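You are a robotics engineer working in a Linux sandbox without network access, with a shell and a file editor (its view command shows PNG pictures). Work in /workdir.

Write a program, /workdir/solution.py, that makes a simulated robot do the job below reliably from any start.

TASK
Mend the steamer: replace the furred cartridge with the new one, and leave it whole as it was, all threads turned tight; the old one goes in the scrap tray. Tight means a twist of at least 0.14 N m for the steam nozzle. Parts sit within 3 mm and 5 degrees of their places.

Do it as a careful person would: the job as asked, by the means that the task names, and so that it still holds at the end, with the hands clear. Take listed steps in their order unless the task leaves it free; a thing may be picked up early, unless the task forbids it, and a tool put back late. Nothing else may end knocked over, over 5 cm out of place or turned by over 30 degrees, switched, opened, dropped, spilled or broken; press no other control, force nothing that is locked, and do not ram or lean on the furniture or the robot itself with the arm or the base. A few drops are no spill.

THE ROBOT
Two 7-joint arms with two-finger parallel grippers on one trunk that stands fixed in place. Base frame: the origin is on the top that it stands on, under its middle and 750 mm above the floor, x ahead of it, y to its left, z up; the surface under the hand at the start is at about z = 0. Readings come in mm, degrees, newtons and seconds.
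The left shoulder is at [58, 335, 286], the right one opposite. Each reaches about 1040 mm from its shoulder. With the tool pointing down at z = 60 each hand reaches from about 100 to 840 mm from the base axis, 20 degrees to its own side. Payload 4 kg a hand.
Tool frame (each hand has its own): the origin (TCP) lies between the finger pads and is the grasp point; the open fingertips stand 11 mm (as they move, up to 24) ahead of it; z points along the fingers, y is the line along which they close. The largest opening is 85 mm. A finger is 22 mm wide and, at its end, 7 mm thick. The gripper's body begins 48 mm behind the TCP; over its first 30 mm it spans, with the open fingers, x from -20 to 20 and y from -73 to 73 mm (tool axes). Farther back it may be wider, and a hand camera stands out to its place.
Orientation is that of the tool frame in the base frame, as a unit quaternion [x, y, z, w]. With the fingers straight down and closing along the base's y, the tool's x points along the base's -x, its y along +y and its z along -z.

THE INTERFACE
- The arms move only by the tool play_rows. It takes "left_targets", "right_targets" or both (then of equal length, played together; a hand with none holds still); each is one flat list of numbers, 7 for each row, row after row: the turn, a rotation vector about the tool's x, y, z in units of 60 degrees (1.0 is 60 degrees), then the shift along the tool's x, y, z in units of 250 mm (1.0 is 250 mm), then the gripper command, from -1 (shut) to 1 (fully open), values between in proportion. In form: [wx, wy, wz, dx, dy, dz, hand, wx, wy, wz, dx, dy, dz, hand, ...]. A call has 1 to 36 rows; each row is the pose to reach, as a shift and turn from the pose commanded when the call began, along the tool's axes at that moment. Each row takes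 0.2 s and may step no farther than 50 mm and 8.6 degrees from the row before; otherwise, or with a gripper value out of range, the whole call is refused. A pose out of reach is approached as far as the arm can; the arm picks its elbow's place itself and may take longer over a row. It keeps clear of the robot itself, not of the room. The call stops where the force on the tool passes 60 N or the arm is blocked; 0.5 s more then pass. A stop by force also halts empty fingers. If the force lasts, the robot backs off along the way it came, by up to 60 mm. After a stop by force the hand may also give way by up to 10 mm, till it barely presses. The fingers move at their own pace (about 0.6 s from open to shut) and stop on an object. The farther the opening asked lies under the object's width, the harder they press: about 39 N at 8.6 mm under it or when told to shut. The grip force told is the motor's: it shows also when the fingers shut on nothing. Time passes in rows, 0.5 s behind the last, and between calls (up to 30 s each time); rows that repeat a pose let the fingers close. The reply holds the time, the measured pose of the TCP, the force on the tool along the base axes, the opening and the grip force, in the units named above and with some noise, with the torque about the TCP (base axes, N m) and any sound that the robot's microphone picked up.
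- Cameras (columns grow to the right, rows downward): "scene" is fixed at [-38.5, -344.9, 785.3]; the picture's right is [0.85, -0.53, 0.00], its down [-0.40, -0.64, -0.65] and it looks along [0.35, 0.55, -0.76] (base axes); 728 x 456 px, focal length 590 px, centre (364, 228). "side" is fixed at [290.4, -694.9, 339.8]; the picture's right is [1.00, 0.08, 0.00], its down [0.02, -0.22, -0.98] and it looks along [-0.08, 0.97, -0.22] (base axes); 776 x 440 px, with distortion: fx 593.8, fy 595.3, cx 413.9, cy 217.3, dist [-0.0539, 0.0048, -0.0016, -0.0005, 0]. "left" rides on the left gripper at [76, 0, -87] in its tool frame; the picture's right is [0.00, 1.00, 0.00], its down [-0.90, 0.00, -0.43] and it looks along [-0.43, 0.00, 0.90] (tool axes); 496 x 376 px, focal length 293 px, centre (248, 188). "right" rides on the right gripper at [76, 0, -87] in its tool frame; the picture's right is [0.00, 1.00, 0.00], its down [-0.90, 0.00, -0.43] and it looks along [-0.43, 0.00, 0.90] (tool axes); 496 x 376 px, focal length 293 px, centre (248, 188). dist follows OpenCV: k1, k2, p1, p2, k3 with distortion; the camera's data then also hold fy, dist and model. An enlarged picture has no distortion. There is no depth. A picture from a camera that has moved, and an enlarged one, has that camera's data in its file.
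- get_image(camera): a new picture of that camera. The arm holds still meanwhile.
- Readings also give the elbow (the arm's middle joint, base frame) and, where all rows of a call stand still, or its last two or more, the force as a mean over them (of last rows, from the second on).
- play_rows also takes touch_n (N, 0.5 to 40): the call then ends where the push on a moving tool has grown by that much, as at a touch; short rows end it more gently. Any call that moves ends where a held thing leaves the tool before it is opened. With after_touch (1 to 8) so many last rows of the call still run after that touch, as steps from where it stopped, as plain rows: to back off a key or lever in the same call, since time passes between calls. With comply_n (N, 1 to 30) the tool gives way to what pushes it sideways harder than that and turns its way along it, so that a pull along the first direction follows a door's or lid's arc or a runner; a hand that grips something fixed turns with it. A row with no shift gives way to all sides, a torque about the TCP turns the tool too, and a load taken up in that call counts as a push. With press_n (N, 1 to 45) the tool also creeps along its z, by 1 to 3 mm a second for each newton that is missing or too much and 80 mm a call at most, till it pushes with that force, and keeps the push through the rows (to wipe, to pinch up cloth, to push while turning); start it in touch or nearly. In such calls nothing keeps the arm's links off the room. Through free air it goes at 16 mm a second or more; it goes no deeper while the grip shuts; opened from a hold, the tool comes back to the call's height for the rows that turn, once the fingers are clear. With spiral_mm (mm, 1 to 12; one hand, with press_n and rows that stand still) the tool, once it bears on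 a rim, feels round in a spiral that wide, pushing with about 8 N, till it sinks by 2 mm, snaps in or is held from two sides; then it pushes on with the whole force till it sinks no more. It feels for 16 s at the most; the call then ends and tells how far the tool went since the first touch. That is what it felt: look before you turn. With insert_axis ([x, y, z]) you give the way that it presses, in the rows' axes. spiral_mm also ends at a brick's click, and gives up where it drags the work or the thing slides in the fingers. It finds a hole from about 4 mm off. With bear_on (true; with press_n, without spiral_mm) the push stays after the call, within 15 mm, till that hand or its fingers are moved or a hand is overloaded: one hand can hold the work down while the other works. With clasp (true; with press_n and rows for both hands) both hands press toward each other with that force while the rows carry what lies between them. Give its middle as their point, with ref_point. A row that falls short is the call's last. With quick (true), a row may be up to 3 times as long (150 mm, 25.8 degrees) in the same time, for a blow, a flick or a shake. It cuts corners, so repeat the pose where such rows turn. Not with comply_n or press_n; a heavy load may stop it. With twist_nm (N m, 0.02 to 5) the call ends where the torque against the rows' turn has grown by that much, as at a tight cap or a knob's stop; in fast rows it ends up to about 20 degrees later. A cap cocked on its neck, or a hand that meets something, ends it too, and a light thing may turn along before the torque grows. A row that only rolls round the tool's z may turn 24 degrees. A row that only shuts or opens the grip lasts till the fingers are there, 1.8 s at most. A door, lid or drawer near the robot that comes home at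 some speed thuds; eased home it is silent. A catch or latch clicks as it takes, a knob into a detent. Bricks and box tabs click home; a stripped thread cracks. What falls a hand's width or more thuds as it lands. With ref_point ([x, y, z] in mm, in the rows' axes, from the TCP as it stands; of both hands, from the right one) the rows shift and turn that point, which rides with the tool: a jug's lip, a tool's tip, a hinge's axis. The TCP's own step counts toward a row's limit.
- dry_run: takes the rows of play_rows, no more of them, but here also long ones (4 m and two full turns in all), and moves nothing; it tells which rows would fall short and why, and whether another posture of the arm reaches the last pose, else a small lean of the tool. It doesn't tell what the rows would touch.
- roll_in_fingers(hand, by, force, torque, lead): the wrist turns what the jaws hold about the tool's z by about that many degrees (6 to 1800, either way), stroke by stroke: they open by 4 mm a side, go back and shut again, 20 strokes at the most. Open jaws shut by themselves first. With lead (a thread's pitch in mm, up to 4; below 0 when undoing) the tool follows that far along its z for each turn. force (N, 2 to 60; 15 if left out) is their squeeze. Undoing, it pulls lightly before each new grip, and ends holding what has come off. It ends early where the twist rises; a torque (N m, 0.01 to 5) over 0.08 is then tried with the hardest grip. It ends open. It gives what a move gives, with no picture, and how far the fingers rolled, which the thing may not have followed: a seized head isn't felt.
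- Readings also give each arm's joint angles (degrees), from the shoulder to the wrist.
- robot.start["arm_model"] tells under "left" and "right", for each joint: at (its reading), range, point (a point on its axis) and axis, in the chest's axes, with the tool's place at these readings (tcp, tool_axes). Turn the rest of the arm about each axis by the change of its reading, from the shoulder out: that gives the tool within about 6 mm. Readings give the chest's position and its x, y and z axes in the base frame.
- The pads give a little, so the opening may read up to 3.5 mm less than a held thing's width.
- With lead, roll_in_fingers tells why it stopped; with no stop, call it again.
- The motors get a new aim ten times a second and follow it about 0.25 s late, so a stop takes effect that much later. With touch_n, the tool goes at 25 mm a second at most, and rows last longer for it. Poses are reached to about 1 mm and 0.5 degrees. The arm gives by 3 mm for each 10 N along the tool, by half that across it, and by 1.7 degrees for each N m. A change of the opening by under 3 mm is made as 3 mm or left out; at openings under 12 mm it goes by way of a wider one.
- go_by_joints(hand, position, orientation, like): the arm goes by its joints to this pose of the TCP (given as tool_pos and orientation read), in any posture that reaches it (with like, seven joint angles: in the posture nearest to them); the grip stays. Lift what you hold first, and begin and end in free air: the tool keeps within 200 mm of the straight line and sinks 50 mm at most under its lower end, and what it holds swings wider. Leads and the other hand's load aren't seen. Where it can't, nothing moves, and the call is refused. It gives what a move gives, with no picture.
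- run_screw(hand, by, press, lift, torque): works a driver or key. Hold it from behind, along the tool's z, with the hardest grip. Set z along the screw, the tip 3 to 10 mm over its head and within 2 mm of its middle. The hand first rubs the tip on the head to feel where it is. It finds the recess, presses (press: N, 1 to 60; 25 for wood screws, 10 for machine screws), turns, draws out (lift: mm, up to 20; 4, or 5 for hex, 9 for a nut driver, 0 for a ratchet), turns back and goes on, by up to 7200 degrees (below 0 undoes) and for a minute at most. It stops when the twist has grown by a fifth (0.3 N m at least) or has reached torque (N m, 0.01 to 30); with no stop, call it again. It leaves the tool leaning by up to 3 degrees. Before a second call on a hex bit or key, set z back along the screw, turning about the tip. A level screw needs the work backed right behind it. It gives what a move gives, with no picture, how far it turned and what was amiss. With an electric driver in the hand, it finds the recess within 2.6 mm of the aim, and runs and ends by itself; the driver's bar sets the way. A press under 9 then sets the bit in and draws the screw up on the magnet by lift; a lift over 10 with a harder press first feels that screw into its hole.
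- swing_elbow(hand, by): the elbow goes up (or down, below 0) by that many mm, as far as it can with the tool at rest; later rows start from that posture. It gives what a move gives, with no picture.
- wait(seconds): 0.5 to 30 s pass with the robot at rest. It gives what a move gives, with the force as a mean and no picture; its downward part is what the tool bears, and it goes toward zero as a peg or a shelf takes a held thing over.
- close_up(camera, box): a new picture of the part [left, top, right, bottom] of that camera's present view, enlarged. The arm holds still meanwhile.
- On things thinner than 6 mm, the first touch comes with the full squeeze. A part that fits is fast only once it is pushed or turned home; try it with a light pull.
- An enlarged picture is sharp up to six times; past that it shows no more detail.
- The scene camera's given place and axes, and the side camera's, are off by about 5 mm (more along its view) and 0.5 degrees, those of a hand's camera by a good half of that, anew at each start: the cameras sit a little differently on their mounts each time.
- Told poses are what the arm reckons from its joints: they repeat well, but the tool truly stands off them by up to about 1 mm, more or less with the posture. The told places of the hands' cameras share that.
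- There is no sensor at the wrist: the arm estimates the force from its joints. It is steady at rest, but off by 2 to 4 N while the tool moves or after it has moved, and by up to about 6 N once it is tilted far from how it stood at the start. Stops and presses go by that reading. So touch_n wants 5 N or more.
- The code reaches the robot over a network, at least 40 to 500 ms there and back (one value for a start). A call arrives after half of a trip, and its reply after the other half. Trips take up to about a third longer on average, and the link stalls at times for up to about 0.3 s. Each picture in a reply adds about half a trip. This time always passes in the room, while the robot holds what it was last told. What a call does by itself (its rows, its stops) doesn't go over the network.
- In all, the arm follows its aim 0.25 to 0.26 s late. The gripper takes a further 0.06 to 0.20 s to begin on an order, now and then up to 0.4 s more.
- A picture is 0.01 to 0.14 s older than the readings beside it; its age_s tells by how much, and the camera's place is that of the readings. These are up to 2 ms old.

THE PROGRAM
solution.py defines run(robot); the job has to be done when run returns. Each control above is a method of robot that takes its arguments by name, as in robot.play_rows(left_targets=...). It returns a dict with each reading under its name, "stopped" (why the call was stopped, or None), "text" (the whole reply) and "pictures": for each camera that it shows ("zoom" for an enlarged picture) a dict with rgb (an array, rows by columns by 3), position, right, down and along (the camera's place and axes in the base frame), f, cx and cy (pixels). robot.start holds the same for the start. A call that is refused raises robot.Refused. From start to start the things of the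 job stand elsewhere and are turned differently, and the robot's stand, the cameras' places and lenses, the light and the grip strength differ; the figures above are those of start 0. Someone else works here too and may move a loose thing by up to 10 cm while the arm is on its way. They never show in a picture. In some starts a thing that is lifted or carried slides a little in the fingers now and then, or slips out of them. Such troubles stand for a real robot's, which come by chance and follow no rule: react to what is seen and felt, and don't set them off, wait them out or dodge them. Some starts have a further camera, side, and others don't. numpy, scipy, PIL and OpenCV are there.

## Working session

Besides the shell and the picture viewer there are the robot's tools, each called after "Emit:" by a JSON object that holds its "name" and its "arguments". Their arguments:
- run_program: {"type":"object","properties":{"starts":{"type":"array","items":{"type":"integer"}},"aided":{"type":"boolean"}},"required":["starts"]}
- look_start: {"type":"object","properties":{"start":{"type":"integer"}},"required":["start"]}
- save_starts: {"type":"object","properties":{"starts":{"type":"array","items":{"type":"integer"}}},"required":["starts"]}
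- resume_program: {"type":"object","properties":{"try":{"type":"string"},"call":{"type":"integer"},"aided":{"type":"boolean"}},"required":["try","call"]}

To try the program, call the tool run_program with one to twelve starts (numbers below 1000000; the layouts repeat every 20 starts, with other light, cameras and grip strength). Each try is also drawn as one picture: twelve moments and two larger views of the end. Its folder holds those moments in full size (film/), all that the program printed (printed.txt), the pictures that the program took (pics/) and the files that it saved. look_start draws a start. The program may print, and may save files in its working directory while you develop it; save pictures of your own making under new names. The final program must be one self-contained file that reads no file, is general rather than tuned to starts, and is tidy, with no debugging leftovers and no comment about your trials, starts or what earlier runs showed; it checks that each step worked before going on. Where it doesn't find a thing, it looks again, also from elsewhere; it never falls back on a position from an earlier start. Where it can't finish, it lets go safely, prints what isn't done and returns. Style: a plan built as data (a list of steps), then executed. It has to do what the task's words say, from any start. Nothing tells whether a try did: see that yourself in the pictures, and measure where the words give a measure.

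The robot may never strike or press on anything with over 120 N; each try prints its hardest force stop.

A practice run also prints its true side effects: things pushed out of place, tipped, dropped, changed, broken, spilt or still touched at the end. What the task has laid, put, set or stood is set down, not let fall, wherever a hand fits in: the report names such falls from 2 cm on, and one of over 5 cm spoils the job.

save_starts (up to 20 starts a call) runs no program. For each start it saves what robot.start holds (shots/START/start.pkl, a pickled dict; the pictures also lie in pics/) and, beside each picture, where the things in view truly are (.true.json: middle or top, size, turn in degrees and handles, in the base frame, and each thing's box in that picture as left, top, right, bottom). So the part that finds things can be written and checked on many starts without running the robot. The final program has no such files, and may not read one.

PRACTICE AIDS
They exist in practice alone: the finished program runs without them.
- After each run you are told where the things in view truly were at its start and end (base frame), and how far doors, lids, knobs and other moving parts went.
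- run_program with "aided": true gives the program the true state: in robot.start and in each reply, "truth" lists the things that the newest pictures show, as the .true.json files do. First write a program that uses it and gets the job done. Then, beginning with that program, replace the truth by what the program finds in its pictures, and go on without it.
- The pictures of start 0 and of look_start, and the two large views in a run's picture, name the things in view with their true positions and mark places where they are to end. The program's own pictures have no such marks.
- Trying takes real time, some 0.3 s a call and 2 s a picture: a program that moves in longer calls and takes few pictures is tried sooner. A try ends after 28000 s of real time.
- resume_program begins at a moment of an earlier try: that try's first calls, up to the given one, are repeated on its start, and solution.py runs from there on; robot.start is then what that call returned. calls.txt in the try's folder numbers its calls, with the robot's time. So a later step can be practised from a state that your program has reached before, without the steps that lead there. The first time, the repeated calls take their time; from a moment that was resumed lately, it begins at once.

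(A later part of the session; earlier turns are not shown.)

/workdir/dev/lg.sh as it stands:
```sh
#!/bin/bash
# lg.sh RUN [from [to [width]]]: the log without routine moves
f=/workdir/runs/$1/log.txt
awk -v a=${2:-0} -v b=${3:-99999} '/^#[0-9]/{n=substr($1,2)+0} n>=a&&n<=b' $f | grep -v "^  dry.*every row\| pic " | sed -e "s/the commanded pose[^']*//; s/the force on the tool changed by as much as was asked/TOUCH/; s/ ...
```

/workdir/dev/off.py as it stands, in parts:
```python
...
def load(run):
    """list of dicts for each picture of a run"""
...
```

```bash
cd /workdir; dev/lg.sh 016_start11 0 9999 200 | awk '/push the new/{f=1} /press the dome/{f=0} f' | grep -v "^#.*\(rise\|rest\|travel\|line_up\|let_go\|shut_on\|grip_anew\|pick_up\)" | sed 's/ e=\[[^]]*\]//; s/ l=\[[^]]*\]//' | cut -c1-150
```

```text
===== push the new cartridge home
 SIGHT new cartridge True 3 0.27 0.89 [246.38 246.09 52.73] tilt=0.0 TRUE c=[247.0, 246.0, 43.0] tilt=0 yaw=-82.0
 SIGHT new cartridge True 2 0.86 0.86 [245.6 243.41 38.93] tilt=0.0 TRUE c=[247.0, 246.0, 43.0] tilt=0 yaw=-82.0
 SIGHT new cartridge True 2 0.84 0.84 [245.55 243.8 39.82] tilt=0.0 TRUE c=[247.0, 246.0, 43.0] tilt=0 yaw=-82.0
 SIGHT new cartridge True 2 0.83 0.83 [245.6 243.5 39.7] tilt=0.0 TRUE c=[247.0, 246.0, 43.0] tilt=0 yaw=-82.0
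#132 grasp>feel r t=215.6 p=[245.5 243.6 74.3] y=-107 F=[-1.2 2.2 2.6] Tz=0.03 w=56.4 q7=-3 {'touch_n': 10.0} 
 SIGHT new cartridge True 2 0.9 0.9 [246.24 245. 43. ] tilt=0.0 TRUE c=[247.0, 246.0, 43.0] tilt=0 yaw=-82.0
 SIGHT base True 1 0.84 0.84 [266.55 -17.15 36. ] tilt=0.0 TRUE c=[268.0, -17.0, 36.0] tilt=0 yaw=-86.0
 HOLD new cartridge 1 1.0 [ 1.68 0.36 67. ] [ 0. 0. -1.] -> [ 1.34 -0.35 67.97] [-0. -0. -1.] [245.31 -49.24 158.03] tilt=0.2 TRUE c=[247.0, -48.0, 15
#143 lower_onto>feel r t=235.7 p=[266.4 -18.2 129.6] y=-123 F=[-0.9 1.1 -0.5] Tz=-0.12 w=33.5 q7=-0 {'touch_n': 10.0} ["row14: TOUCH; 's line, as far 
#144 lower_onto>feel r t=237.7 p=[266.4 -18.2 129.6] y=-123 F=[-1.4 0.3 2.8] Tz=0.15 w=33.5 q7=-0 {'touch_n': 10.0} ["row6: TOUCH; 's line, as far alo
#145 insert>bear r t=241.4 p=[266.4 -18.4 96.5] y=-123 F=[-5. -4.6 19.4] Tz=-0.01 w=33.5 q7=-1 {'press_n': 30} 
#147 insert>release r t=244.9 p=[265.6 -18.7 159.1] y=-123 F=[-1.8 2.1 1.1] Tz=-0.18 w=56.4 q7=-0 
 SIGHT base True 1 1.0 1.0 [266.72 -17.27 36. ] tilt=0.0 TRUE c=[268.0, -17.0, 36.0] tilt=0 yaw=-86.0
 PROUD 0.3902430778450636 [1.0, 1.0, 0.0, 0.0] TRUE c=[268.0, -16.0, 64.0] tilt=0 yaw=-97.0
===== screw the nozzle on tight
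 SIGHT nozzle True 2 0.94 0.94 [380.37 120.45 25.32] tilt=0.0 TRUE c=[381.0, 120.0, 26.0] tilt=0 yaw=161.0
#156 grasp>feel r t=256.7 p=[380.6 120.9 34.1] y=-125 F=[-2.1 -0.2 1.2] Tz=-0.01 w=76.4 q7=-0 {'touch_n': 10.0} 
 SIGHT nozzle True 2 0.97 0.97 [380.52 120.34 25.52] tilt=0.0 TRUE c=[381.0, 120.0, 26.0] tilt=0 yaw=161.0
 SIGHT base True 1 1.0 1.0 [266.46 -17.26 36. ] tilt=0.0 TRUE c=[268.0, -17.0, 36.0] tilt=0 yaw=-86.0
 HOLD nozzle 1 0.98 [-0.7 0.46 34.77] [ 0.01 -0.01 -1. ] -> [-0.65 -0.64 41.27] [ 0. -0. -1.] [244.29 -50.7 150.03] tilt=0.3 TRUE c=[245.0, -50.0, 151
#167 lower_onto>feel r t=277.5 p=[267.4 -17.2 108.6] y=-123 F=[-0.6 -0.7 1.5] Tz=0.03 w=54.0 q7=-2 {'touch_n': 10.0} ["row25: TOUCH; 's line, as far a
#168 lower_onto>feel r t=279.4 p=[267.4 -17.2 108.6] y=-123 F=[-0.5 -0.6 1.3] Tz=0.02 w=54.0 q7=-2 {'touch_n': 10.0} ["row6: TOUCH; 's line, as far al
#170 put_on>release r t=282.5 p=[267.6 -17.9 178.7] y=-123 F=[-1.2 2.2 1.1] Tz=-0.02 w=77.2 q7=-1 
 SIGHT nozzle True 1 0.91 0.91 [266.68 -17.06 93. ] tilt=0.0 TRUE c=[268.0, -17.0, 93.0] tilt=0 yaw=159.0
#175 screw_on>grasp r t=287.6 p=[266.6 -16.7 171.5] y=-35 F=[-1.3 0.7 2.1] Tz=0.03 w=77.2 q7=77 
#176 grasp>feel r t=291.2 p=[266.8 -17.8 100.6] y=-35 F=[-0.4 1.3 1.8] Tz=0.01 w=77.2 q7=72 {'touch_n': 10.0} 
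 SIGHT nozzle True 1 0.94 0.94 [266.58 -17.44 93. ] tilt=0.0 TRUE c=[268.0, -17.0, 93.0] tilt=0 yaw=159.0
#178 screw_on>grasp r t=292.5 p=[267. -17.7 101. ] y=-35 F=[-0.3 1.3 1.8] Tz=0.01 w=77.2 q7=72 
 TWIST 0.06 [0.05, 0.06, 0.07, 0.07, 0.07]
#186 wind>roll r t=305.1 p=[267.7 -17.4 99.8] y=149 F=[ 2.5 -0.7 -0.1] Tz=0.01 w=54.3 q7=-67 {'twist_nm': 0.3} 
 TWIST 0.07 [0.07, 0.07, 0.07, 0.07, 0.07]
#196 wind>roll r t=322.2 p=[267.9 -17.9 98.3] y=149 F=[0.8 1.3 2.9] Tz=-0.05 w=54.9 q7=-109 {'twist_nm': 0.3} 
 TWIST -0.03 [-0.03, -0.04, -0.03, -0.03, -0.04]
#206 wind>roll r t=339.5 p=[267.4 -17.3 96.7] y=149 F=[-2.2 1.5 0.7] Tz=-0.05 w=54.9 q7=-127 {'twist_nm': 0.3} 
 TWIST -0.1 [-0.1, -0.09, -0.09, -0.1, -0.1]
#215 wind>roll r t=357.2 p=[267.8 -17.2 96.1] y=-177 F=[-1.1 0. 1.7] Tz=0.1 w=54.9 q7=-107 {'twist_nm': 0.3} ['row19: the torque grew by the amount as
#216 wind>roll r t=358.3 p=[267.8 -17.3 96.1] y=-178 F=[-1.4 0. 1.8] Tz=0.16 w=54.9 q7=-108 
 TWIST 0.15 [0.15, 0.15, 0.15, 0.15, 0.15]
#222 wind>roll r t=364.1 p=[267.8 -17.3 96.1] y=180 F=[-1.6 0.2 1.6] Tz=0.22 w=54.9 q7=-110 
 TWIST 0.21 [0.21, 0.22, 0.21, 0.21, 0.21]
#228 wind>roll r t=370.0 p=[267.8 -17.3 96. ] y=179 F=[-1.1 0.3 1.9] Tz=0.18 w=54.9 q7=-111 
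 TWIST 0.17 [0.17, 0.17, 0.17, 0.17, 0.17]
#234 wind>roll r t=375.9 p=[267.8 -17.3 96. ] y=177 F=[-1. -0.2 2.7] Tz=0.19 w=54.9 q7=-112 
 TWIST 0.17 [0.18, 0.18, 0.17, 0.17, 0.17]
#240 wind>roll r t=381.7 p=[267.8 -17.3 96. ] y=176 F=[-1.5 0.7 2.6] Tz=0.13 w=54.9 q7=-113 
 TWIST 0.12 [0.12, 0.12, 0.12, 0.12, 0.12]
#246 wind>roll r t=388.0 p=[267.7 -17.5 95.8] y=149 F=[-2.2 1.5 2.1] Tz=0.05 w=54.9 q7=-135 {'twist_nm': 0.3} 
 TWIST -0.05 [-0.04, -0.05, -0.05, -0.06, -0.06]
#255 wind>roll r t=403.5 p=[267.4 -17.4 95. ] y=-170 F=[-1.9 2.3 2.1] Tz=-0.18 w=54.9 q7=-104 {'twist_nm': 0.3} 
#256 wind>roll r t=411.8 p=[267.3 -17.3 94.6] y=154 F=[-0.1 -0.1 3.4] Tz=0.04 w=54.9 q7=-135 {'twist_nm': 0.3} 
#257 wind>roll r t=413.2 p=[267.3 -17.3 94.6] y=150 F=[0.2 1. 1.6] Tz=0.06 w=54.9 q7=-139 {'twist_nm': 0.3} 
 TWIST -0.12 [-0.12, -0.12, -0.12, -0.12, -0.12]
#266 wind>roll r t=427.8 p=[267.4 -17.2 94.7] y=-44 F=[-3.2 1.8 1.5] Tz=-0.1 w=54.3 q7=10 {'twist_nm': 0.3} ['row8: the torque grew by the amount aske
#267 wind>roll r t=428.9 p=[267.4 -17.2 94.7] y=-44 F=[-2.5 1.8 1.1] Tz=0.24 w=54.3 q7=10 
 TWIST 0.24 [0.24, 0.24, 0.23, 0.24, 0.23]
#273 wind>roll r t=434.8 p=[267.4 -17.2 94.7] y=-46 F=[-2. 0.9 0.5] Tz=0.23 w=54.3 q7=8 
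 TWIST 0.2 [0.21, 0.2, 0.2, 0.2, 0.2]
#279 wind>roll r t=440.6 p=[267.4 -17.2 94.6] y=-48 F=[-2.3 1.3 0.1] Tz=0.24 w=54.3 q7=7 
 TWIST 0.24 [0.24, 0.25, 0.24, 0.24, 0.23]
#285 wind>roll r t=446.4 p=[267.4 -17.2 94.6] y=-49 F=[-1.9 1.9 0. ] Tz=0.25 w=54.3 q7=5 
 TWIST 0.23 [0.24, 0.23, 0.24, 0.23, 0.23]
#291 wind>roll r t=452.3 p=[267.5 -17.2 94.6] y=-50 F=[-1.5 1.7 0. ] Tz=0.24 w=54.3 q7=4 
 TWIST 0.23 [0.23, 0.23, 0.23, 0.22, 0.24]
#298 screw_on r t=460.1 p=[267.1 -17.4 164.8] y=-51 F=[-3.1 1.1 -0.1] Tz=-0.07 w=77.2 q7=7 
```

```bash
cd /workdir; f() { sed 's/ e=\[[^]]*\]//; s/ Tz=[^ ]*//; s/ q7=[^ ]*//; s/; .s line.*//; s/ t=[^ ]*//' | cut -c1-${1:-160}; }; dev/lg.sh 016_start14 185 240 240 | awk '/screw the nozzle on/{exit} 1' | grep -v "^#.*\(rise\|rest\|measure_steamer\|line_up\|let_go\|grip \|pick_up \)" | f 190; echo; dev/lg.sh 016_start6 140 172 240 | grep -v "^#.*\(rise\|rest\|line_up\|let_go\|pick_up \)" | f 190
```

```text
#185 lower_onto>feel r p=[237. -3.6 134.4] y=-118 l=[ 0.24 -1.06] F=[-1.6 -0.6 3. ] w=33.7 {'touch_n': 10.0} ["row11: TOUCH
#186 lower_onto>feel r p=[237. -3.6 134.3] y=-118 l=[ 0.24 -1.06] F=[-1.6 -0.6 2.9] w=33.7 {'touch_n': 10.0} ["row6: TOUCH
#187 insert>bear r p=[239.2 -1.7 114.4] y=-118 l=[ 0.57 -0.73] F=[-4.6 -2.2 27.7] w=33.7 {'press_n': 30} 
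#189 insert>release r p=[237. -3.7 174. ] y=-118 l=[ 0.3 -1.16] F=[-0.6 1.2 -2. ] w=55.8 
 SIGHT base True 1 0.96 0.96 [234.69 -9.71 36. ] tilt=0.0 TRUE c=[234.0, -9.0, 36.0] tilt=0 yaw=-103.0
 PROUD 14.086033612732209 [0.0, 0.82, 0.82, 0.0] TRUE c=[236.0, -7.0, 85.0] tilt=7 yaw=161.0
#193 press>travel r p=[235. -9.6 164.7] y=-118 l=[0.1 0.06] F=[1.1 0.5 0.9] w=55.8 
#195 press>feel r p=[234.8 -9.2 144.9] y=-118 l=[0.1 0.06] F=[-0.5 -1.8 2.2] w=0.0 {'touch_n': 10.0} ["row13: TOUCH
#196 press>feel r p=[234.6 -9.1 144.9] y=-118 l=[0.1 0.06] F=[-0.3 -1.2 2.2] w=0.0 {'touch_n': 10.0} ["row6: TOUCH
#197 press>bear r p=[233.6 -11.9 130.9] y=-118 l=[-0.39 0.43] F=[-4.5 -8.3 23.3] w=0.0 {'press_n': 30} 
#198 insert>press r p=[235.5 -7.7 157.8] y=-118 l=[0.26 0.02] F=[-1.5 -1. 0.7] w=0.0 
 SIGHT base True 1 0.93 0.93 [234.65 -9.57 36. ] tilt=0.0 TRUE c=[234.0, -9.0, 36.0] tilt=0 yaw=-103.0
 PROUD 4.645972435636978 [1.0, 1.0, 0.0, 0.0] TRUE c=[235.0, -8.0, 71.0] tilt=4 yaw=162.0
#203 press>travel r p=[235.6 -7.9 147.8] y=-118 l=[ 0.34 -0.33] F=[-0.7 -2.2 0.2] w=56.4 
#205 press>feel r p=[235.5 -8.1 130.7] y=-118 l=[ 0.43 -0.27] F=[-0.6 -1.5 2.4] w=0.0 {'touch_n': 10.0} ["row12: TOUCH
#206 press>feel r p=[235.5 -7.9 130.7] y=-118 l=[ 0.53 -0.22] F=[-1.4 -1.2 1.5] w=0.0 {'touch_n': 10.0} ["row6: TOUCH
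#207 press>bear r p=[235. -9.4 120.9] y=-118 l=[-0.08 0.35] F=[ -8.5 -11. 44.3] w=0.0 {'press_n': 45} 
#208 insert>press r p=[234.9 -8.3 139.2] y=-118 l=[ 0.59 -0.31] F=[ 0. 1.4 -1. ] w=0.0 
 SIGHT base True 1 0.86 0.86 [234.75 -9.37 36. ] tilt=0.0 TRUE c=[234.0, -9.0, 36.0] tilt=0 yaw=-103.0
 PROUD -1.944782056159383 [1.0, 1.0, 0.0, 0.0] TRUE c=[235.0, -9.0, 62.0] tilt=1 yaw=162.0

 SIGHT new cartridge True 1 0.87 0.87 [252.28 168.69 18.39] tilt=86.7 TRUE c=[252.0, 169.0, 17.0] tilt=90 yaw=-124.0
#141 pick_up>grasp r p=[236.2 180.1 100. ] y=146 l=[-1.9 -2.65] F=[-1.6 1.4 1.2] w=56.8 
#142 grasp>feel r p=[239. 177.6 29.5] y=146 l=[-1.98 -2.51] F=[-2.5 0.5 0.2] w=56.8 {'touch_n': 10.0} 
 SIGHT new cartridge True 1 0.97 0.97 [252.32 168.56 18.04] tilt=87.7 TRUE c=[252.0, 169.0, 17.0] tilt=90 yaw=-124.0
#144 shut_on>grip r p=[239. 177.6 29.6] y=146 l=[-1.9 -2.65] F=[-2.2 0.6 0.4] w=33.2 
 HOLD new cartridge 1 1.0 [-19.58 0.07 11.85] [ 1. -0. 0.02] -> [-19.5 -0.31 12.16] [1. 0.01 0.03] [250.95 169.49 142.62] tilt=88.7 TRUE c=[251.0, 170.0, 142.0] tilt=90 yaw=-124.0
#153 hand_over>travel r p=[379.6 109.4 214.8] y=-90 l=[45.77 -0.23] F=[-1.6 0.5 -0.1] w=33.2 
#154 pick_up>hand_over l p=[379.9 204.8 290. ] y=-90 l=[-45.69 0.05] F=[ 1.2 0.8 -1.6] w=56.4 
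 HOLD new cartridge 1 0.93 [-19.5 -0.31 12.16] [1. 0.01 0.03] -> [-19.72 0.7 11.95] [1. 0. 0.04] [380.21 130. 216.63] tilt=46.7 TRUE c=[380.0, 131.0, 216.0] tilt=47 yaw=-18.0
#156 pick_up>hand_over l p=[379. 187.5 270.8] y=-90 l=[-46.82 -0.64] F=[ 0.6 -0.4 -1.9] w=56.4 
#157 hand_over>feel l p=[379.7 155.2 240. ] y=-89 l=[-46.82 -0.88] F=[-2.2 2.3 -2.8] w=56.4 {'touch_n': 10.0} 
#158 shut_on>grip l p=[379.7 155.5 240.2] y=-90 l=[-46.75 -0.73] F=[-1.9 1.9 -2.3] w=33.6 
#160 pick_up>hand_over r p=[379.9 52.3 271.2] y=-89 l=[45.77 -0.09] F=[-0.4 0.2 -0.2] w=56.4 
#165 measure_steamer>travel l p=[216.3 49.9 196. ] y=123 l=[-2.1 0.23] F=[-1.6 1.2 -1.7] w=33.6 ['left hand out of reach, approached as far as the arm can: row 5 (row 5: joint 1 at its end (
#166 travel>feel l p=[213.4 49.1 195.5] y=123 l=[-2.09 0.23] F=[ 1.1 0.3 -3.5] w=33.6 {'touch_n': 10.0} ['left hand out of reach, approached as far as the arm can: row 2 (row 2: joint 1 at i
#167 travel>feel l p=[213.3 46.6 196. ] y=123 l=[-3.03 -0.04] F=[ 0. 0.2 -0.8] w=33.6 {'touch_n': 10.0} ['left hand out of reach, approached as far as the arm can: row 5 (row 5: joint 1 at i
!!!!! TROUBLE something is in the way
===== draw back
#168 recover l p=[212.7 49.2 247.1] y=123 l=[-3.03 -0.04] F=[-0.5 1. -3.8] w=33.6 
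===== push the new cartridge home
#170 measure_steamer>travel l p=[211.7 45.8 214.5] y=119 l=[-1.34 -0.02] F=[-2.7 1.1 -1.6] w=33.6 ['left hand out of reach, approached as far as the arm can: row 2 (row 2: joint 1 at its end
#171 travel>feel l p=[211.3 47.5 207.5] y=120 l=[-2.06 -0.13] F=[-1. -1.5 -1.6] w=33.6 {'touch_n': 10.0} ['left hand out of reach, approached as far as the arm can: row 3 (row 3: joint 1 at 
#172 travel>feel l p=[212.7 45.9 204.8] y=120 l=[-2.45 -0.56] F=[-0.4 -0.4 -2.5] w=33.6 {'touch_n': 10.0} ['left hand out of reach, approached as far as the arm can: row 5 (row 5: joint 1 at
!!!!! TROUBLE something is in the way
===== draw back
```

```bash
cd /workdir; f() { sed 's/ e=\[[^]]*\]//; s/ Tz=[^ ]*//; s/ q7=[^ ]*//; s/; .s line.*//; s/ t=[^ ]*//' | cut -c1-${1:-160}; }; dev/lg.sh 016_start14 170 186 240 | grep -v "^#.*\(rise\|line_up\|let_go\|grip \|pick_up \)" | f 190; python - <<'E'
import pickle,numpy as np
np.set_printoptions(precision=1,suppress=True,linewidth=200)
s,rec=pickle.load(open('runs/016_start6/rec.pkl','rb'))
for h in('left','right'): print(h,s['arm_model'][h]['range'])
n=1
for c,kw,r,w in rec:
    n+=1
    if 'left_tool_pos' in r and ('left_targets' in kw or c=='go_by_joints') and 100<n<170: print(n,w[-30:],r['left_tool_pos'],r['left_joint angles'],r['left_elbow'])
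E
```

```text
 HOLD new cartridge 1 0.95 [-13.36 1.77 14.17] [ 1. -0.01 0.01] -> [-13.82 2.48 14.25] [ 1. -0.01 0.02] [ 378.43 -135.23 219.15] tilt=46.0 TRUE c=[380.0, -133.0, 226.0] tilt=48 yaw=6.0
#171 pick_up>hand_over r p=[ 379.4 -192.6 274.7] y=90 l=[46.21 0.29] F=[-0.5 0.2 4. ] w=56.1 
#172 hand_over>feel r p=[ 378.8 -160.2 244.1] y=90 l=[46.21 0.29] F=[2.5 0.5 1.8] w=56.1 {'touch_n': 10.0} 
#175 pick_up>hand_over l p=[380.6 -52.4 270.8] y=90 l=[-45.15 -0.11] F=[-2.3 2.5 0.2] w=56.4 
#176 hand_over>rest l p=[380.4 -52.8 330.2] y=90 l=[-44.97 -0.08] F=[-2.6 2.3 0.2] w=56.4 
#178 hand_over>rest l p=[329.5 620.7 379.9] y=-133 l=[-0.27 -0.24] F=[-0.1 -0.5 -0.3] w=56.4 
#180 measure_steamer>travel r p=[217.8 -43.4 194.6] y=-118 l=[-0.1 -0.06] F=[ 1.2 -0.7 0. ] w=33.7 
 SIGHT base True 2 0.79 0.79 [235.06 -9.39 36. ] tilt=0.0 TRUE c=[234.0, -9.0, 36.0] tilt=0 yaw=-103.0
 HOLD new cartridge 4 1.0 [ 0.5 1.85 70.61] [ 0. 0. -1.] -> [-7.23 -0.41 68.67] [ 0.02 0.02 -1. ] [214.83 -49.44 160.93] tilt=1.2 TRUE c=[215.0, -48.0, 163.0] tilt=2 yaw=162.0
#183 lower_onto>travel r p=[237.6 -3.9 192.7] y=-118 l=[ 0.14 -1.12] F=[-0.5 -1.2 0.3] w=33.7 
#184 travel>feel r p=[237.5 -3.9 149.7] y=-118 l=[ 0.14 -1.12] F=[-1.4 0. 0.2] w=33.7 {'touch_n': 10.0} 
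#185 lower_onto>feel r p=[237. -3.6 134.4] y=-118 l=[ 0.24 -1.06] F=[-1.6 -0.6 3. ] w=33.7 {'touch_n': 10.0} ["row11: TOUCH
#186 lower_onto>feel r p=[237. -3.6 134.3] y=-118 l=[ 0.24 -1.06] F=[-1.6 -0.6 2.9] w=33.7 {'touch_n': 10.0} ["row6: TOUCH
left [[-175.0, 175.0], [-126.0, 126.0], [-175.0, 175.0], [2.0, 145.0], [-175.0, 175.0], [-117.0, 117.0], [-175.0, 175.0]]
right [[-175.0, 175.0], [-126.0, 126.0], [-175.0, 175.0], [2.0, 145.0], [-175.0, 175.0], [-117.0, 117.0], [-175.0, 175.0]]
121 t>ready_arm_for>calibrate>grip [329.9, 619.8, 380.3] [-14.6, 12.8, 42.8, 81.3, -8.8, 89.4, 10.0] [152.0, 361.0, 695.0]
122 librate>measure_steamer>travel [227.6, 8.9, 166.8] [47.4, 19.1, -19.0, 113.6, 8.4, 48.6, -8.1] [155.9, 234.1, 684.1]
123 te>measure_steamer>travel>feel [227.7, 8.7, 165.8] [47.5, 19.3, -19.0, 113.7, 8.4, 48.4, -8.2] [157.0, 233.0, 684.0]
125 insert>ready_arm_for>calibrate [226.6, 5.9, 161.4] [31.2, 24.2, -41.5, 113.4, 20.5, 49.7, 67.9] [208.1, 249.0, 671.0]
127 insert>ready_arm_for>calibrate [226.1, 6.1, 90.8] [37.1, 31.8, -34.9, 118.6, 28.8, 38.0, 60.5] [237.9, 203.9, 646.0]
129 insert>ready_arm_for>calibrate [225.7, 5.9, 90.6] [70.1, 26.7, 9.7, 119.8, -7.7, 34.0, -64.0] [130.1, 152.9, 661.0]
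130 insert>ready_arm_for>calibrate [225.4, 4.6, 90.8] [73.2, 26.9, 13.8, 119.9, -11.1, 34.2, -75.8] [121.2, 147.9, 660.0]
132 insert>ready_arm_for>calibrate [188.7, -11.6, 160.5] [81.6, 18.6, 15.9, 114.9, -6.8, 47.0, -86.1] [85.1, 196.1, 684.3]
134 ready_arm_for>change_arms>rest [188.5, -10.9, 330.5] [82.4, 7.3, 15.4, 94.5, -2.0, 78.2, -91.0] [72.9, 276.1, 703.2]
135 ready_arm_for>change_arms>rest [329.5, 619.3, 380.2] [80.9, -41.4, 76.8, 81.9, 41.5, 104.8, -42.1] [26.9, 602.0, 605.1]
136 arm_for>change_arms>straighten [329.5, 619.2, 380.2] [80.8, -41.3, 76.7, 82.1, 41.6, 104.6, -42.2] [26.1, 601.0, 605.9]
154 over_steamer>pick_up>hand_over [379.9, 204.8, 290.0] [102.9, -39.2, 90.4, 117.6, -7.2, 53.4, -95.5] [130.1, 582.0, 616.0]
156 over_steamer>pick_up>hand_over [379.0, 187.5, 270.8] [105.9, -40.6, 92.5, 121.2, -7.4, 47.1, -94.7] [145.0, 585.0, 609.8]
157 steamer>pick_up>hand_over>feel [379.7, 155.2, 240.0] [113.8, -41.6, 97.3, 125.2, -7.4, 37.7, -95.0] [183.1, 576.0, 605.0]
158 pick_up>hand_over>shut_on>grip [379.7, 155.5, 240.2] [113.8, -41.6, 97.3, 125.1, -7.4, 37.7, -94.9] [182.0, 576.1, 604.9]
164 steamer>measure_steamer>travel [242.1, 65.5, 202.8] [158.6, -26.8, 88.5, 125.2, 31.0, 50.8, -53.4] [235.0, 386.0, 663.9]
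165 steamer>measure_steamer>travel [216.3, 49.9, 196.0] [175.3, -31.0, 93.3, 121.3, 35.8, 59.8, -42.8] [272.1, 334.9, 650.1]
166 er>measure_steamer>travel>feel [213.4, 49.1, 195.5] [175.7, -32.4, 91.8, 121.4, 37.3, 60.9, -45.4] [281.0, 334.8, 644.0]
167 er>measure_steamer>travel>feel [213.3, 46.6, 196.0] [175.3, -34.4, 89.4, 121.8, 39.7, 61.6, -48.3] [292.1, 337.1, 637.2]
168 recover [212.7, 49.2, 247.1] [169.4, -32.3, 80.6, 116.1, 34.2, 70.0, -44.4] [278.0, 360.2, 645.1]
```

```bash
cd /workdir; f() { sed 's/ e=\[[^]]*\]//; s/ Tz=[^ ]*//; s/ q7=[^ ]*//; s/; .s line.*//; s/ t=[^ ]*//' | cut -c1-${1:-160}; }; dev/lg.sh 016_start1 32 58 240 | grep -v "^#.*\(line_up\|let_go\|grip \)" | f 170; grep -A14 "===== push the new" runs/016_start1/log.txt | head -16 | sed 's/  */ /g' | f 360;  grep -B22 "no hand can" runs/016_start1/log.txt | head -22 | sed 's/  */ /g' | cut -c1-200 | sed 's/[0-9]\+/N/g' | sort | uniq -c
```

```text
#33 set_aside>pick_up r p=[195.8 -18.9 177.9] y=-113 l=[ 0.16 -0.03] F=[-0.3 0.6 -1. ] w=26.0 ['heard: pop']
#34 set_aside>pick_up r p=[195.9 -19. 213.6] y=-113 l=[ 0.16 -0.03] F=[ 0.1 2.1 -1.5] w=26.0 
#35 pick_up>rise r p=[195.7 -18.6 235.2] y=-113 l=[ 0.16 -0.03] F=[-0.8 -0.3 -1.1] w=0.0 ['row2: the held thing left the tool; ']
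!!!!! TROUBLE the dome has slipped out of the fingers
===== draw back
#37 recover r p=[196. -19.1 285.5] y=-113 l=[ 0.06 -0.1 ] F=[-1. 0.1 -0.1] w=56.4 
#38 recover>rest l p=[329.3 620. 380.2] y=-133 l=[-0.21 -0.09] F=[ 1.7 -1. -0.4] w=85.3 
===== set the dome aside
 SIGHT dome True 1 0.99 0.99 [195.3 -17.02 105.32] tilt=0.3 TRUE c=[196.0, -18.0, 105.0] tilt=0 yaw=-122.0
 SIGHT dome True 1 1.0 1.0 [195.28 -17.34 105.25] tilt=0.4 TRUE c=[196.0, -18.0, 105.0] tilt=0 yaw=-122.0
#44 pick_up>grasp r p=[195.3 -18.2 232.3] y=-113 l=[ 0.16 -0.03] F=[ 1.2 0.2 -0.4] w=49.6 
#45 grasp>feel r p=[194.7 -17.7 161.7] y=-113 l=[ 0.38 -0.16] F=[1.9 0.8 1.3] w=49.6 {'touch_n': 10.0} 
 SIGHT dome True 1 0.97 0.97 [195.54 -17.43 105.36] tilt=0.1 TRUE c=[196.0, -18.0, 105.0] tilt=0 yaw=-122.0
#48 set_aside>pick_up r p=[194.8 -17.7 178.7] y=-113 l=[ 0.44 -0.25] F=[0. 0.6 0. ] w=26.0 
#49 set_aside>pick_up r p=[195.1 -17.9 214.5] y=-113 l=[ 0.44 -0.25] F=[-1. 0.2 -2.9] w=26.0 
#50 pick_up>rise r p=[195.1 -17.7 235.9] y=-113 l=[ 0.44 -0.25] F=[ 0.5 0.2 -1.7] w=26.0 
 HOLD dome 1 0.97 [ -0.19 -0.14 109.84] [ 0.01 0. -1. ] -> [ -1.08 -0.67 109.87] [ 0.01 0. -1. ] [194.6 -17.41 179.02] tilt=0.2 TRUE c=[195.0, -18.0, 179.0] tilt=0 yaw=-1
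#53 stand>travel r p=[ 293.4 -119.8 235.2] y=-137 l=[ 0.6 -0.26] F=[-0.7 1. -1. ] w=0.0 ['row6: the held thing left the tool; ']
!!!!! TROUBLE the dome has slipped out of the fingers
===== draw back
#55 recover r p=[ 293.5 -120.6 285.4] y=-137 l=[ 0.64 -0.36] F=[-1.4 -1.1 0.4] w=56.0 
#56 recover>rest l p=[329.3 620. 380.2] y=-133 l=[-0.21 -0.09] F=[ 1.8 -1. -0.5] w=85.3 
===== set the dome aside
 SIGHT dome True 3 0.37 0.95 [241.72 -69.96 94.46] tilt=37.5 TRUE c=[242.0, -71.0, 94.0] tilt=37 yaw=-136.0
===== push the new cartridge home
 dry insert>ready_arm_for>line_up>choose>reaches every row is in reach
#153 insert>ready_arm_for>line_up>travel>rise r p=[315.4 298.2 149.9] y=-112 l=[ 0.45 -0.25] F=[ 0.1 0.4 -0.9] w=56.4 
#154 insert>ready_arm_for>line_up>travel r p=[176.7 252.7 150.1] y=-16 l=[-0.79 11.59] F=[-1.6 -0.8 -0.5] w=56.4 ['right hand out of reach, approached as far as the arm can: row 15 (row 15: the arm would meet the other arm; short by 10.0 mm and 7.0 degrees)']
!!!!! TROUBLE the right arm falls short
===== draw back
#155 recover r p=[187.1 253.3 199.7] y=-16 l=[-0.77 11.7 ] F=[-1.4 0.4 -0.9] w=56.4 
#156 recover>rest l p=[329.3 620. 380.2] y=-133 l=[-0.21 -0.09] F=[ 1.3 -1. -0.7] w=85.3 
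===== push the new cartridge home
 dry insert>ready_arm_for>line_up>choose>reaches every row is in reach
#158 insert>ready_arm_for>line_up>travel r p=[148.5 242.6 150.1] y=5 l=[-1.41 14.55] F=[-0.5 -0.3 -0.4] w=56.4 
#159 insert>ready_arm_for>line_up>travel>feel r p=[147.4 242.6 97.2] y=5 l=[-1.51 14.54] F=[ 1.2 0. -1.2] w=56.4 {'touch_n': 10.0} 
#160 pic insert>ready_arm_for>line_up>sight
 SIGHT new cartridge True 1 0.87 0.87 [115.24 237.71 17.31] tilt=89.2 TRUE c=[116.0, 237.0, 17.0] tilt=90 yaw=-85.0
#161 insert>ready_arm_for>change_arms>rest r p=[148.6 242.7 330.9] y=5 l=[-1.28 14.55] F=[-0.3 1.1 2.3] w=56.4 
#163 insert>ready_arm_for>change_arms>rest r p=[ 330.7 -619.6 379.6] y=133 l=[-0.05 -0.11] F=[-0.4 1.6 1. ] w=56.4 
      1  SIGHT new cartridge True N N.N N.N [N.N N.N N.N] tilt=N.N TRUE c=[N.N, N.N, N.N] tilt=N yaw=-N.N
      1  dry insert>over_steamer>pick_up>grasp>line_up>choose>reaches every row is in reach
      5  dry insert>over_steamer>pick_up>grasp>line_up>choose>reaches left hand would fall short: row N, N (row N: joint N at its end (N is at the shoulder); short by N.N mm and N.N degrees; no clear postur
      7  dry insert>over_steamer>pick_up>grasp>line_up>choose>reaches left hand would fall short: row N, N (row N: joint N at its end (N is at the shoulder); short by N.N mm and N.N degrees; no clear posture
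      1 #N insert>over_steamer>pick_up>grasp>line_up>change_arms>rest l t=N.N p=[N.N N.N N.N] e=[ N.N -N.N N.N] y=-N l=[-N.N -N.N] F=[ N.N -N.N -N.N] Tz=N.N w=N.N qN=N 
      1 #N insert>over_steamer>pick_up>grasp>line_up>change_arms>rest l t=N.N p=[N.N N.N N.N] e=[-N.N -N.N N.N ] y=-N l=[-N.N N.N] F=[ N.N -N.N -N.N] Tz=-N.N w=N.N qN=-N 
      1 #N insert>over_steamer>pick_up>grasp>line_up>travel l t=N.N p=[N.N N.N N.N] e=[-N.N N.N -N.N] y=-N l=[-N.N N.N] F=[ N. -N.N -N.N] Tz=-N.N w=N.N qN=-N 
      1 #N insert>over_steamer>pick_up>grasp>line_up>travel>feel l t=N.N p=[N.N N.N N.N] e=[ N.N -N.N -N.N ] y=-N l=[-N.N N.N] F=[ N.N -N.N N. ] Tz=-N.N w=N.N qN=-N {'touch_n': N.N} 
      1 #N pic insert>over_steamer>pick_up>grasp>line_up>sight
      1 #N recover>rest r t=N.N p=[ N.N -N.N N.N] e=[ N.N N.N -N.N] y=N l=[-N.N -N.N] F=[-N.N N.N N. ] Tz=-N.N w=N.N qN=N 
      1 ===== draw back
      1 ===== push the new cartridge home
```

```bash
cd /workdir/dev; wc -l p1_geometry.py p2_view.py p3_find.py p4_arm.py p5_job.py devtail.py; cat p1_geometry.py; cat build.sh
```

```text
  119 p1_geometry.py
  147 p2_view.py
  202 p3_find.py
  239 p4_arm.py
  705 p5_job.py
   78 devtail.py
 1490 total
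"""Mends the steamer: dome off, nozzle off, cartridge changed, nozzle tight, dome on.

Lengths are in mm, angles in degrees, forces in N and torques in N m.
"""

import itertools
import re
from collections import namedtuple

import cv2
import numpy as np
from scipy import ndimage
from scipy.optimize import least_squares
from scipy.spatial import cKDTree
from scipy.spatial.transform import Rotation

# ---------------------------------------------------------------- geometry

UP = np.array([0.0, 0.0, 1.0])


def unit(vector):
    return np.asarray(vector, float) / max(np.linalg.norm(vector), 1e-12)


def wrapped(angle):
    return (angle + 180) % 360 - 180


def turn(vector):
    """The rotation matrix of a rotation vector."""
    return Rotation.from_rotvec(np.asarray(vector, float), degrees=True).as_matrix()


def turn_between(axes, other):
    """The rotation vector, in the first axes, that leads to the other axes."""
    return Rotation.from_matrix(axes.T @ other).as_rotvec(degrees=True)


def angle_between(a, b):
    return float(np.degrees(np.arccos(np.clip(unit(a) @ unit(b), -1, 1))))


def swing(a, b):
    """The shortest rotation vector that takes one direction to another."""
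    return unit(np.cross(a, b)) * angle_between(a, b)


def level(bearing):
    """The level direction with this bearing."""
    return turn(bearing * UP)[:, 0]


def bearing_of(direction):
    return float(np.degrees(np.arctan2(direction[1], direction[0])))


def tool_axes(yaw, lean=(0, 0, 0)):
    """Fingers down and then leant; at yaw 0 the camera is on the side of the robot."""
    return turn(lean) @ turn(yaw * UP) @ np.diag([-1.0, 1.0, -1.0])


def yaw_and_lean(axes):
    lean = swing(-UP, axes[:, 2])
    return bearing_of(turn(-lean) @ -axes[:, 0]), lean


def axes_round(axis):
    """Right-handed axes whose third one is the given direction."""
    side = unit(np.cross([0, 1, 0] if abs(axis[1]) < 0.9 else [1, 0, 0], axis))
    return np.column_stack([side, np.cross(axis, side), axis])


def at_height(point, z):
    return np.array([point[0], point[1], z], float)


def apart(a, b):
    """The distance of two points as seen from above."""
    return float(np.hypot(a[0] - b[0], a[1] - b[1]))


def circles(rings, count=72):
    """Points on circles round the z axis, each given by its radius and height."""
    angles = np.linspace(0, 2 * np.pi, count, endpoint=False)
    return np.vstack([np.column_stack([r * np.cos(angles), r * np.sin(angles), [h] * count])
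                      for r, h in rings])


def corners(box):
    return np.array(list(itertools.product(*np.transpose(box))))


class Pose:
    """Where a round part is: the middle of its foot and the way its top points."""

    def __init__(self, foot, axis=UP):
        self.foot, self.axis = np.array(foot, float), unit(axis)

    @property
    def tilt(self):
        return angle_between(self.axis, UP)

    def at(self, height):
        return self.foot + height * self.axis

    def place(self, points):
        """Points of the part's own frame, where they are with the part in this pose."""
        return self.foot + points @ axes_round(self.axis).T

    def moved(self, position, axes):
        return Pose(position + axes @ self.foot, axes @ self.axis)

    def seen_from(self, position, axes):
        return Pose(axes.T @ (self.foot - position), axes.T @ self.axis)

    def flipped(self, length):
        return Pose(self.at(length), -self.axis)

#!/bin/bash
# build.sh [dev] [extra.py]
cd /workdir/dev
cat p1_geometry.py p2_view.py p3_find.py p4_arm.py p5_job.py > ../solution.py
[ "$1" = dev ] && cat devtail.py >> ../solution.py
[ -n "$2" ] && cat "$2" >> ../solution.py
python3 -m pyflakes ../solution.py 2>/dev/null | grep -v redefinition; python3 -c "import ast;ast.parse(open('../solution.py').read())"; wc -l ../solution.py
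```

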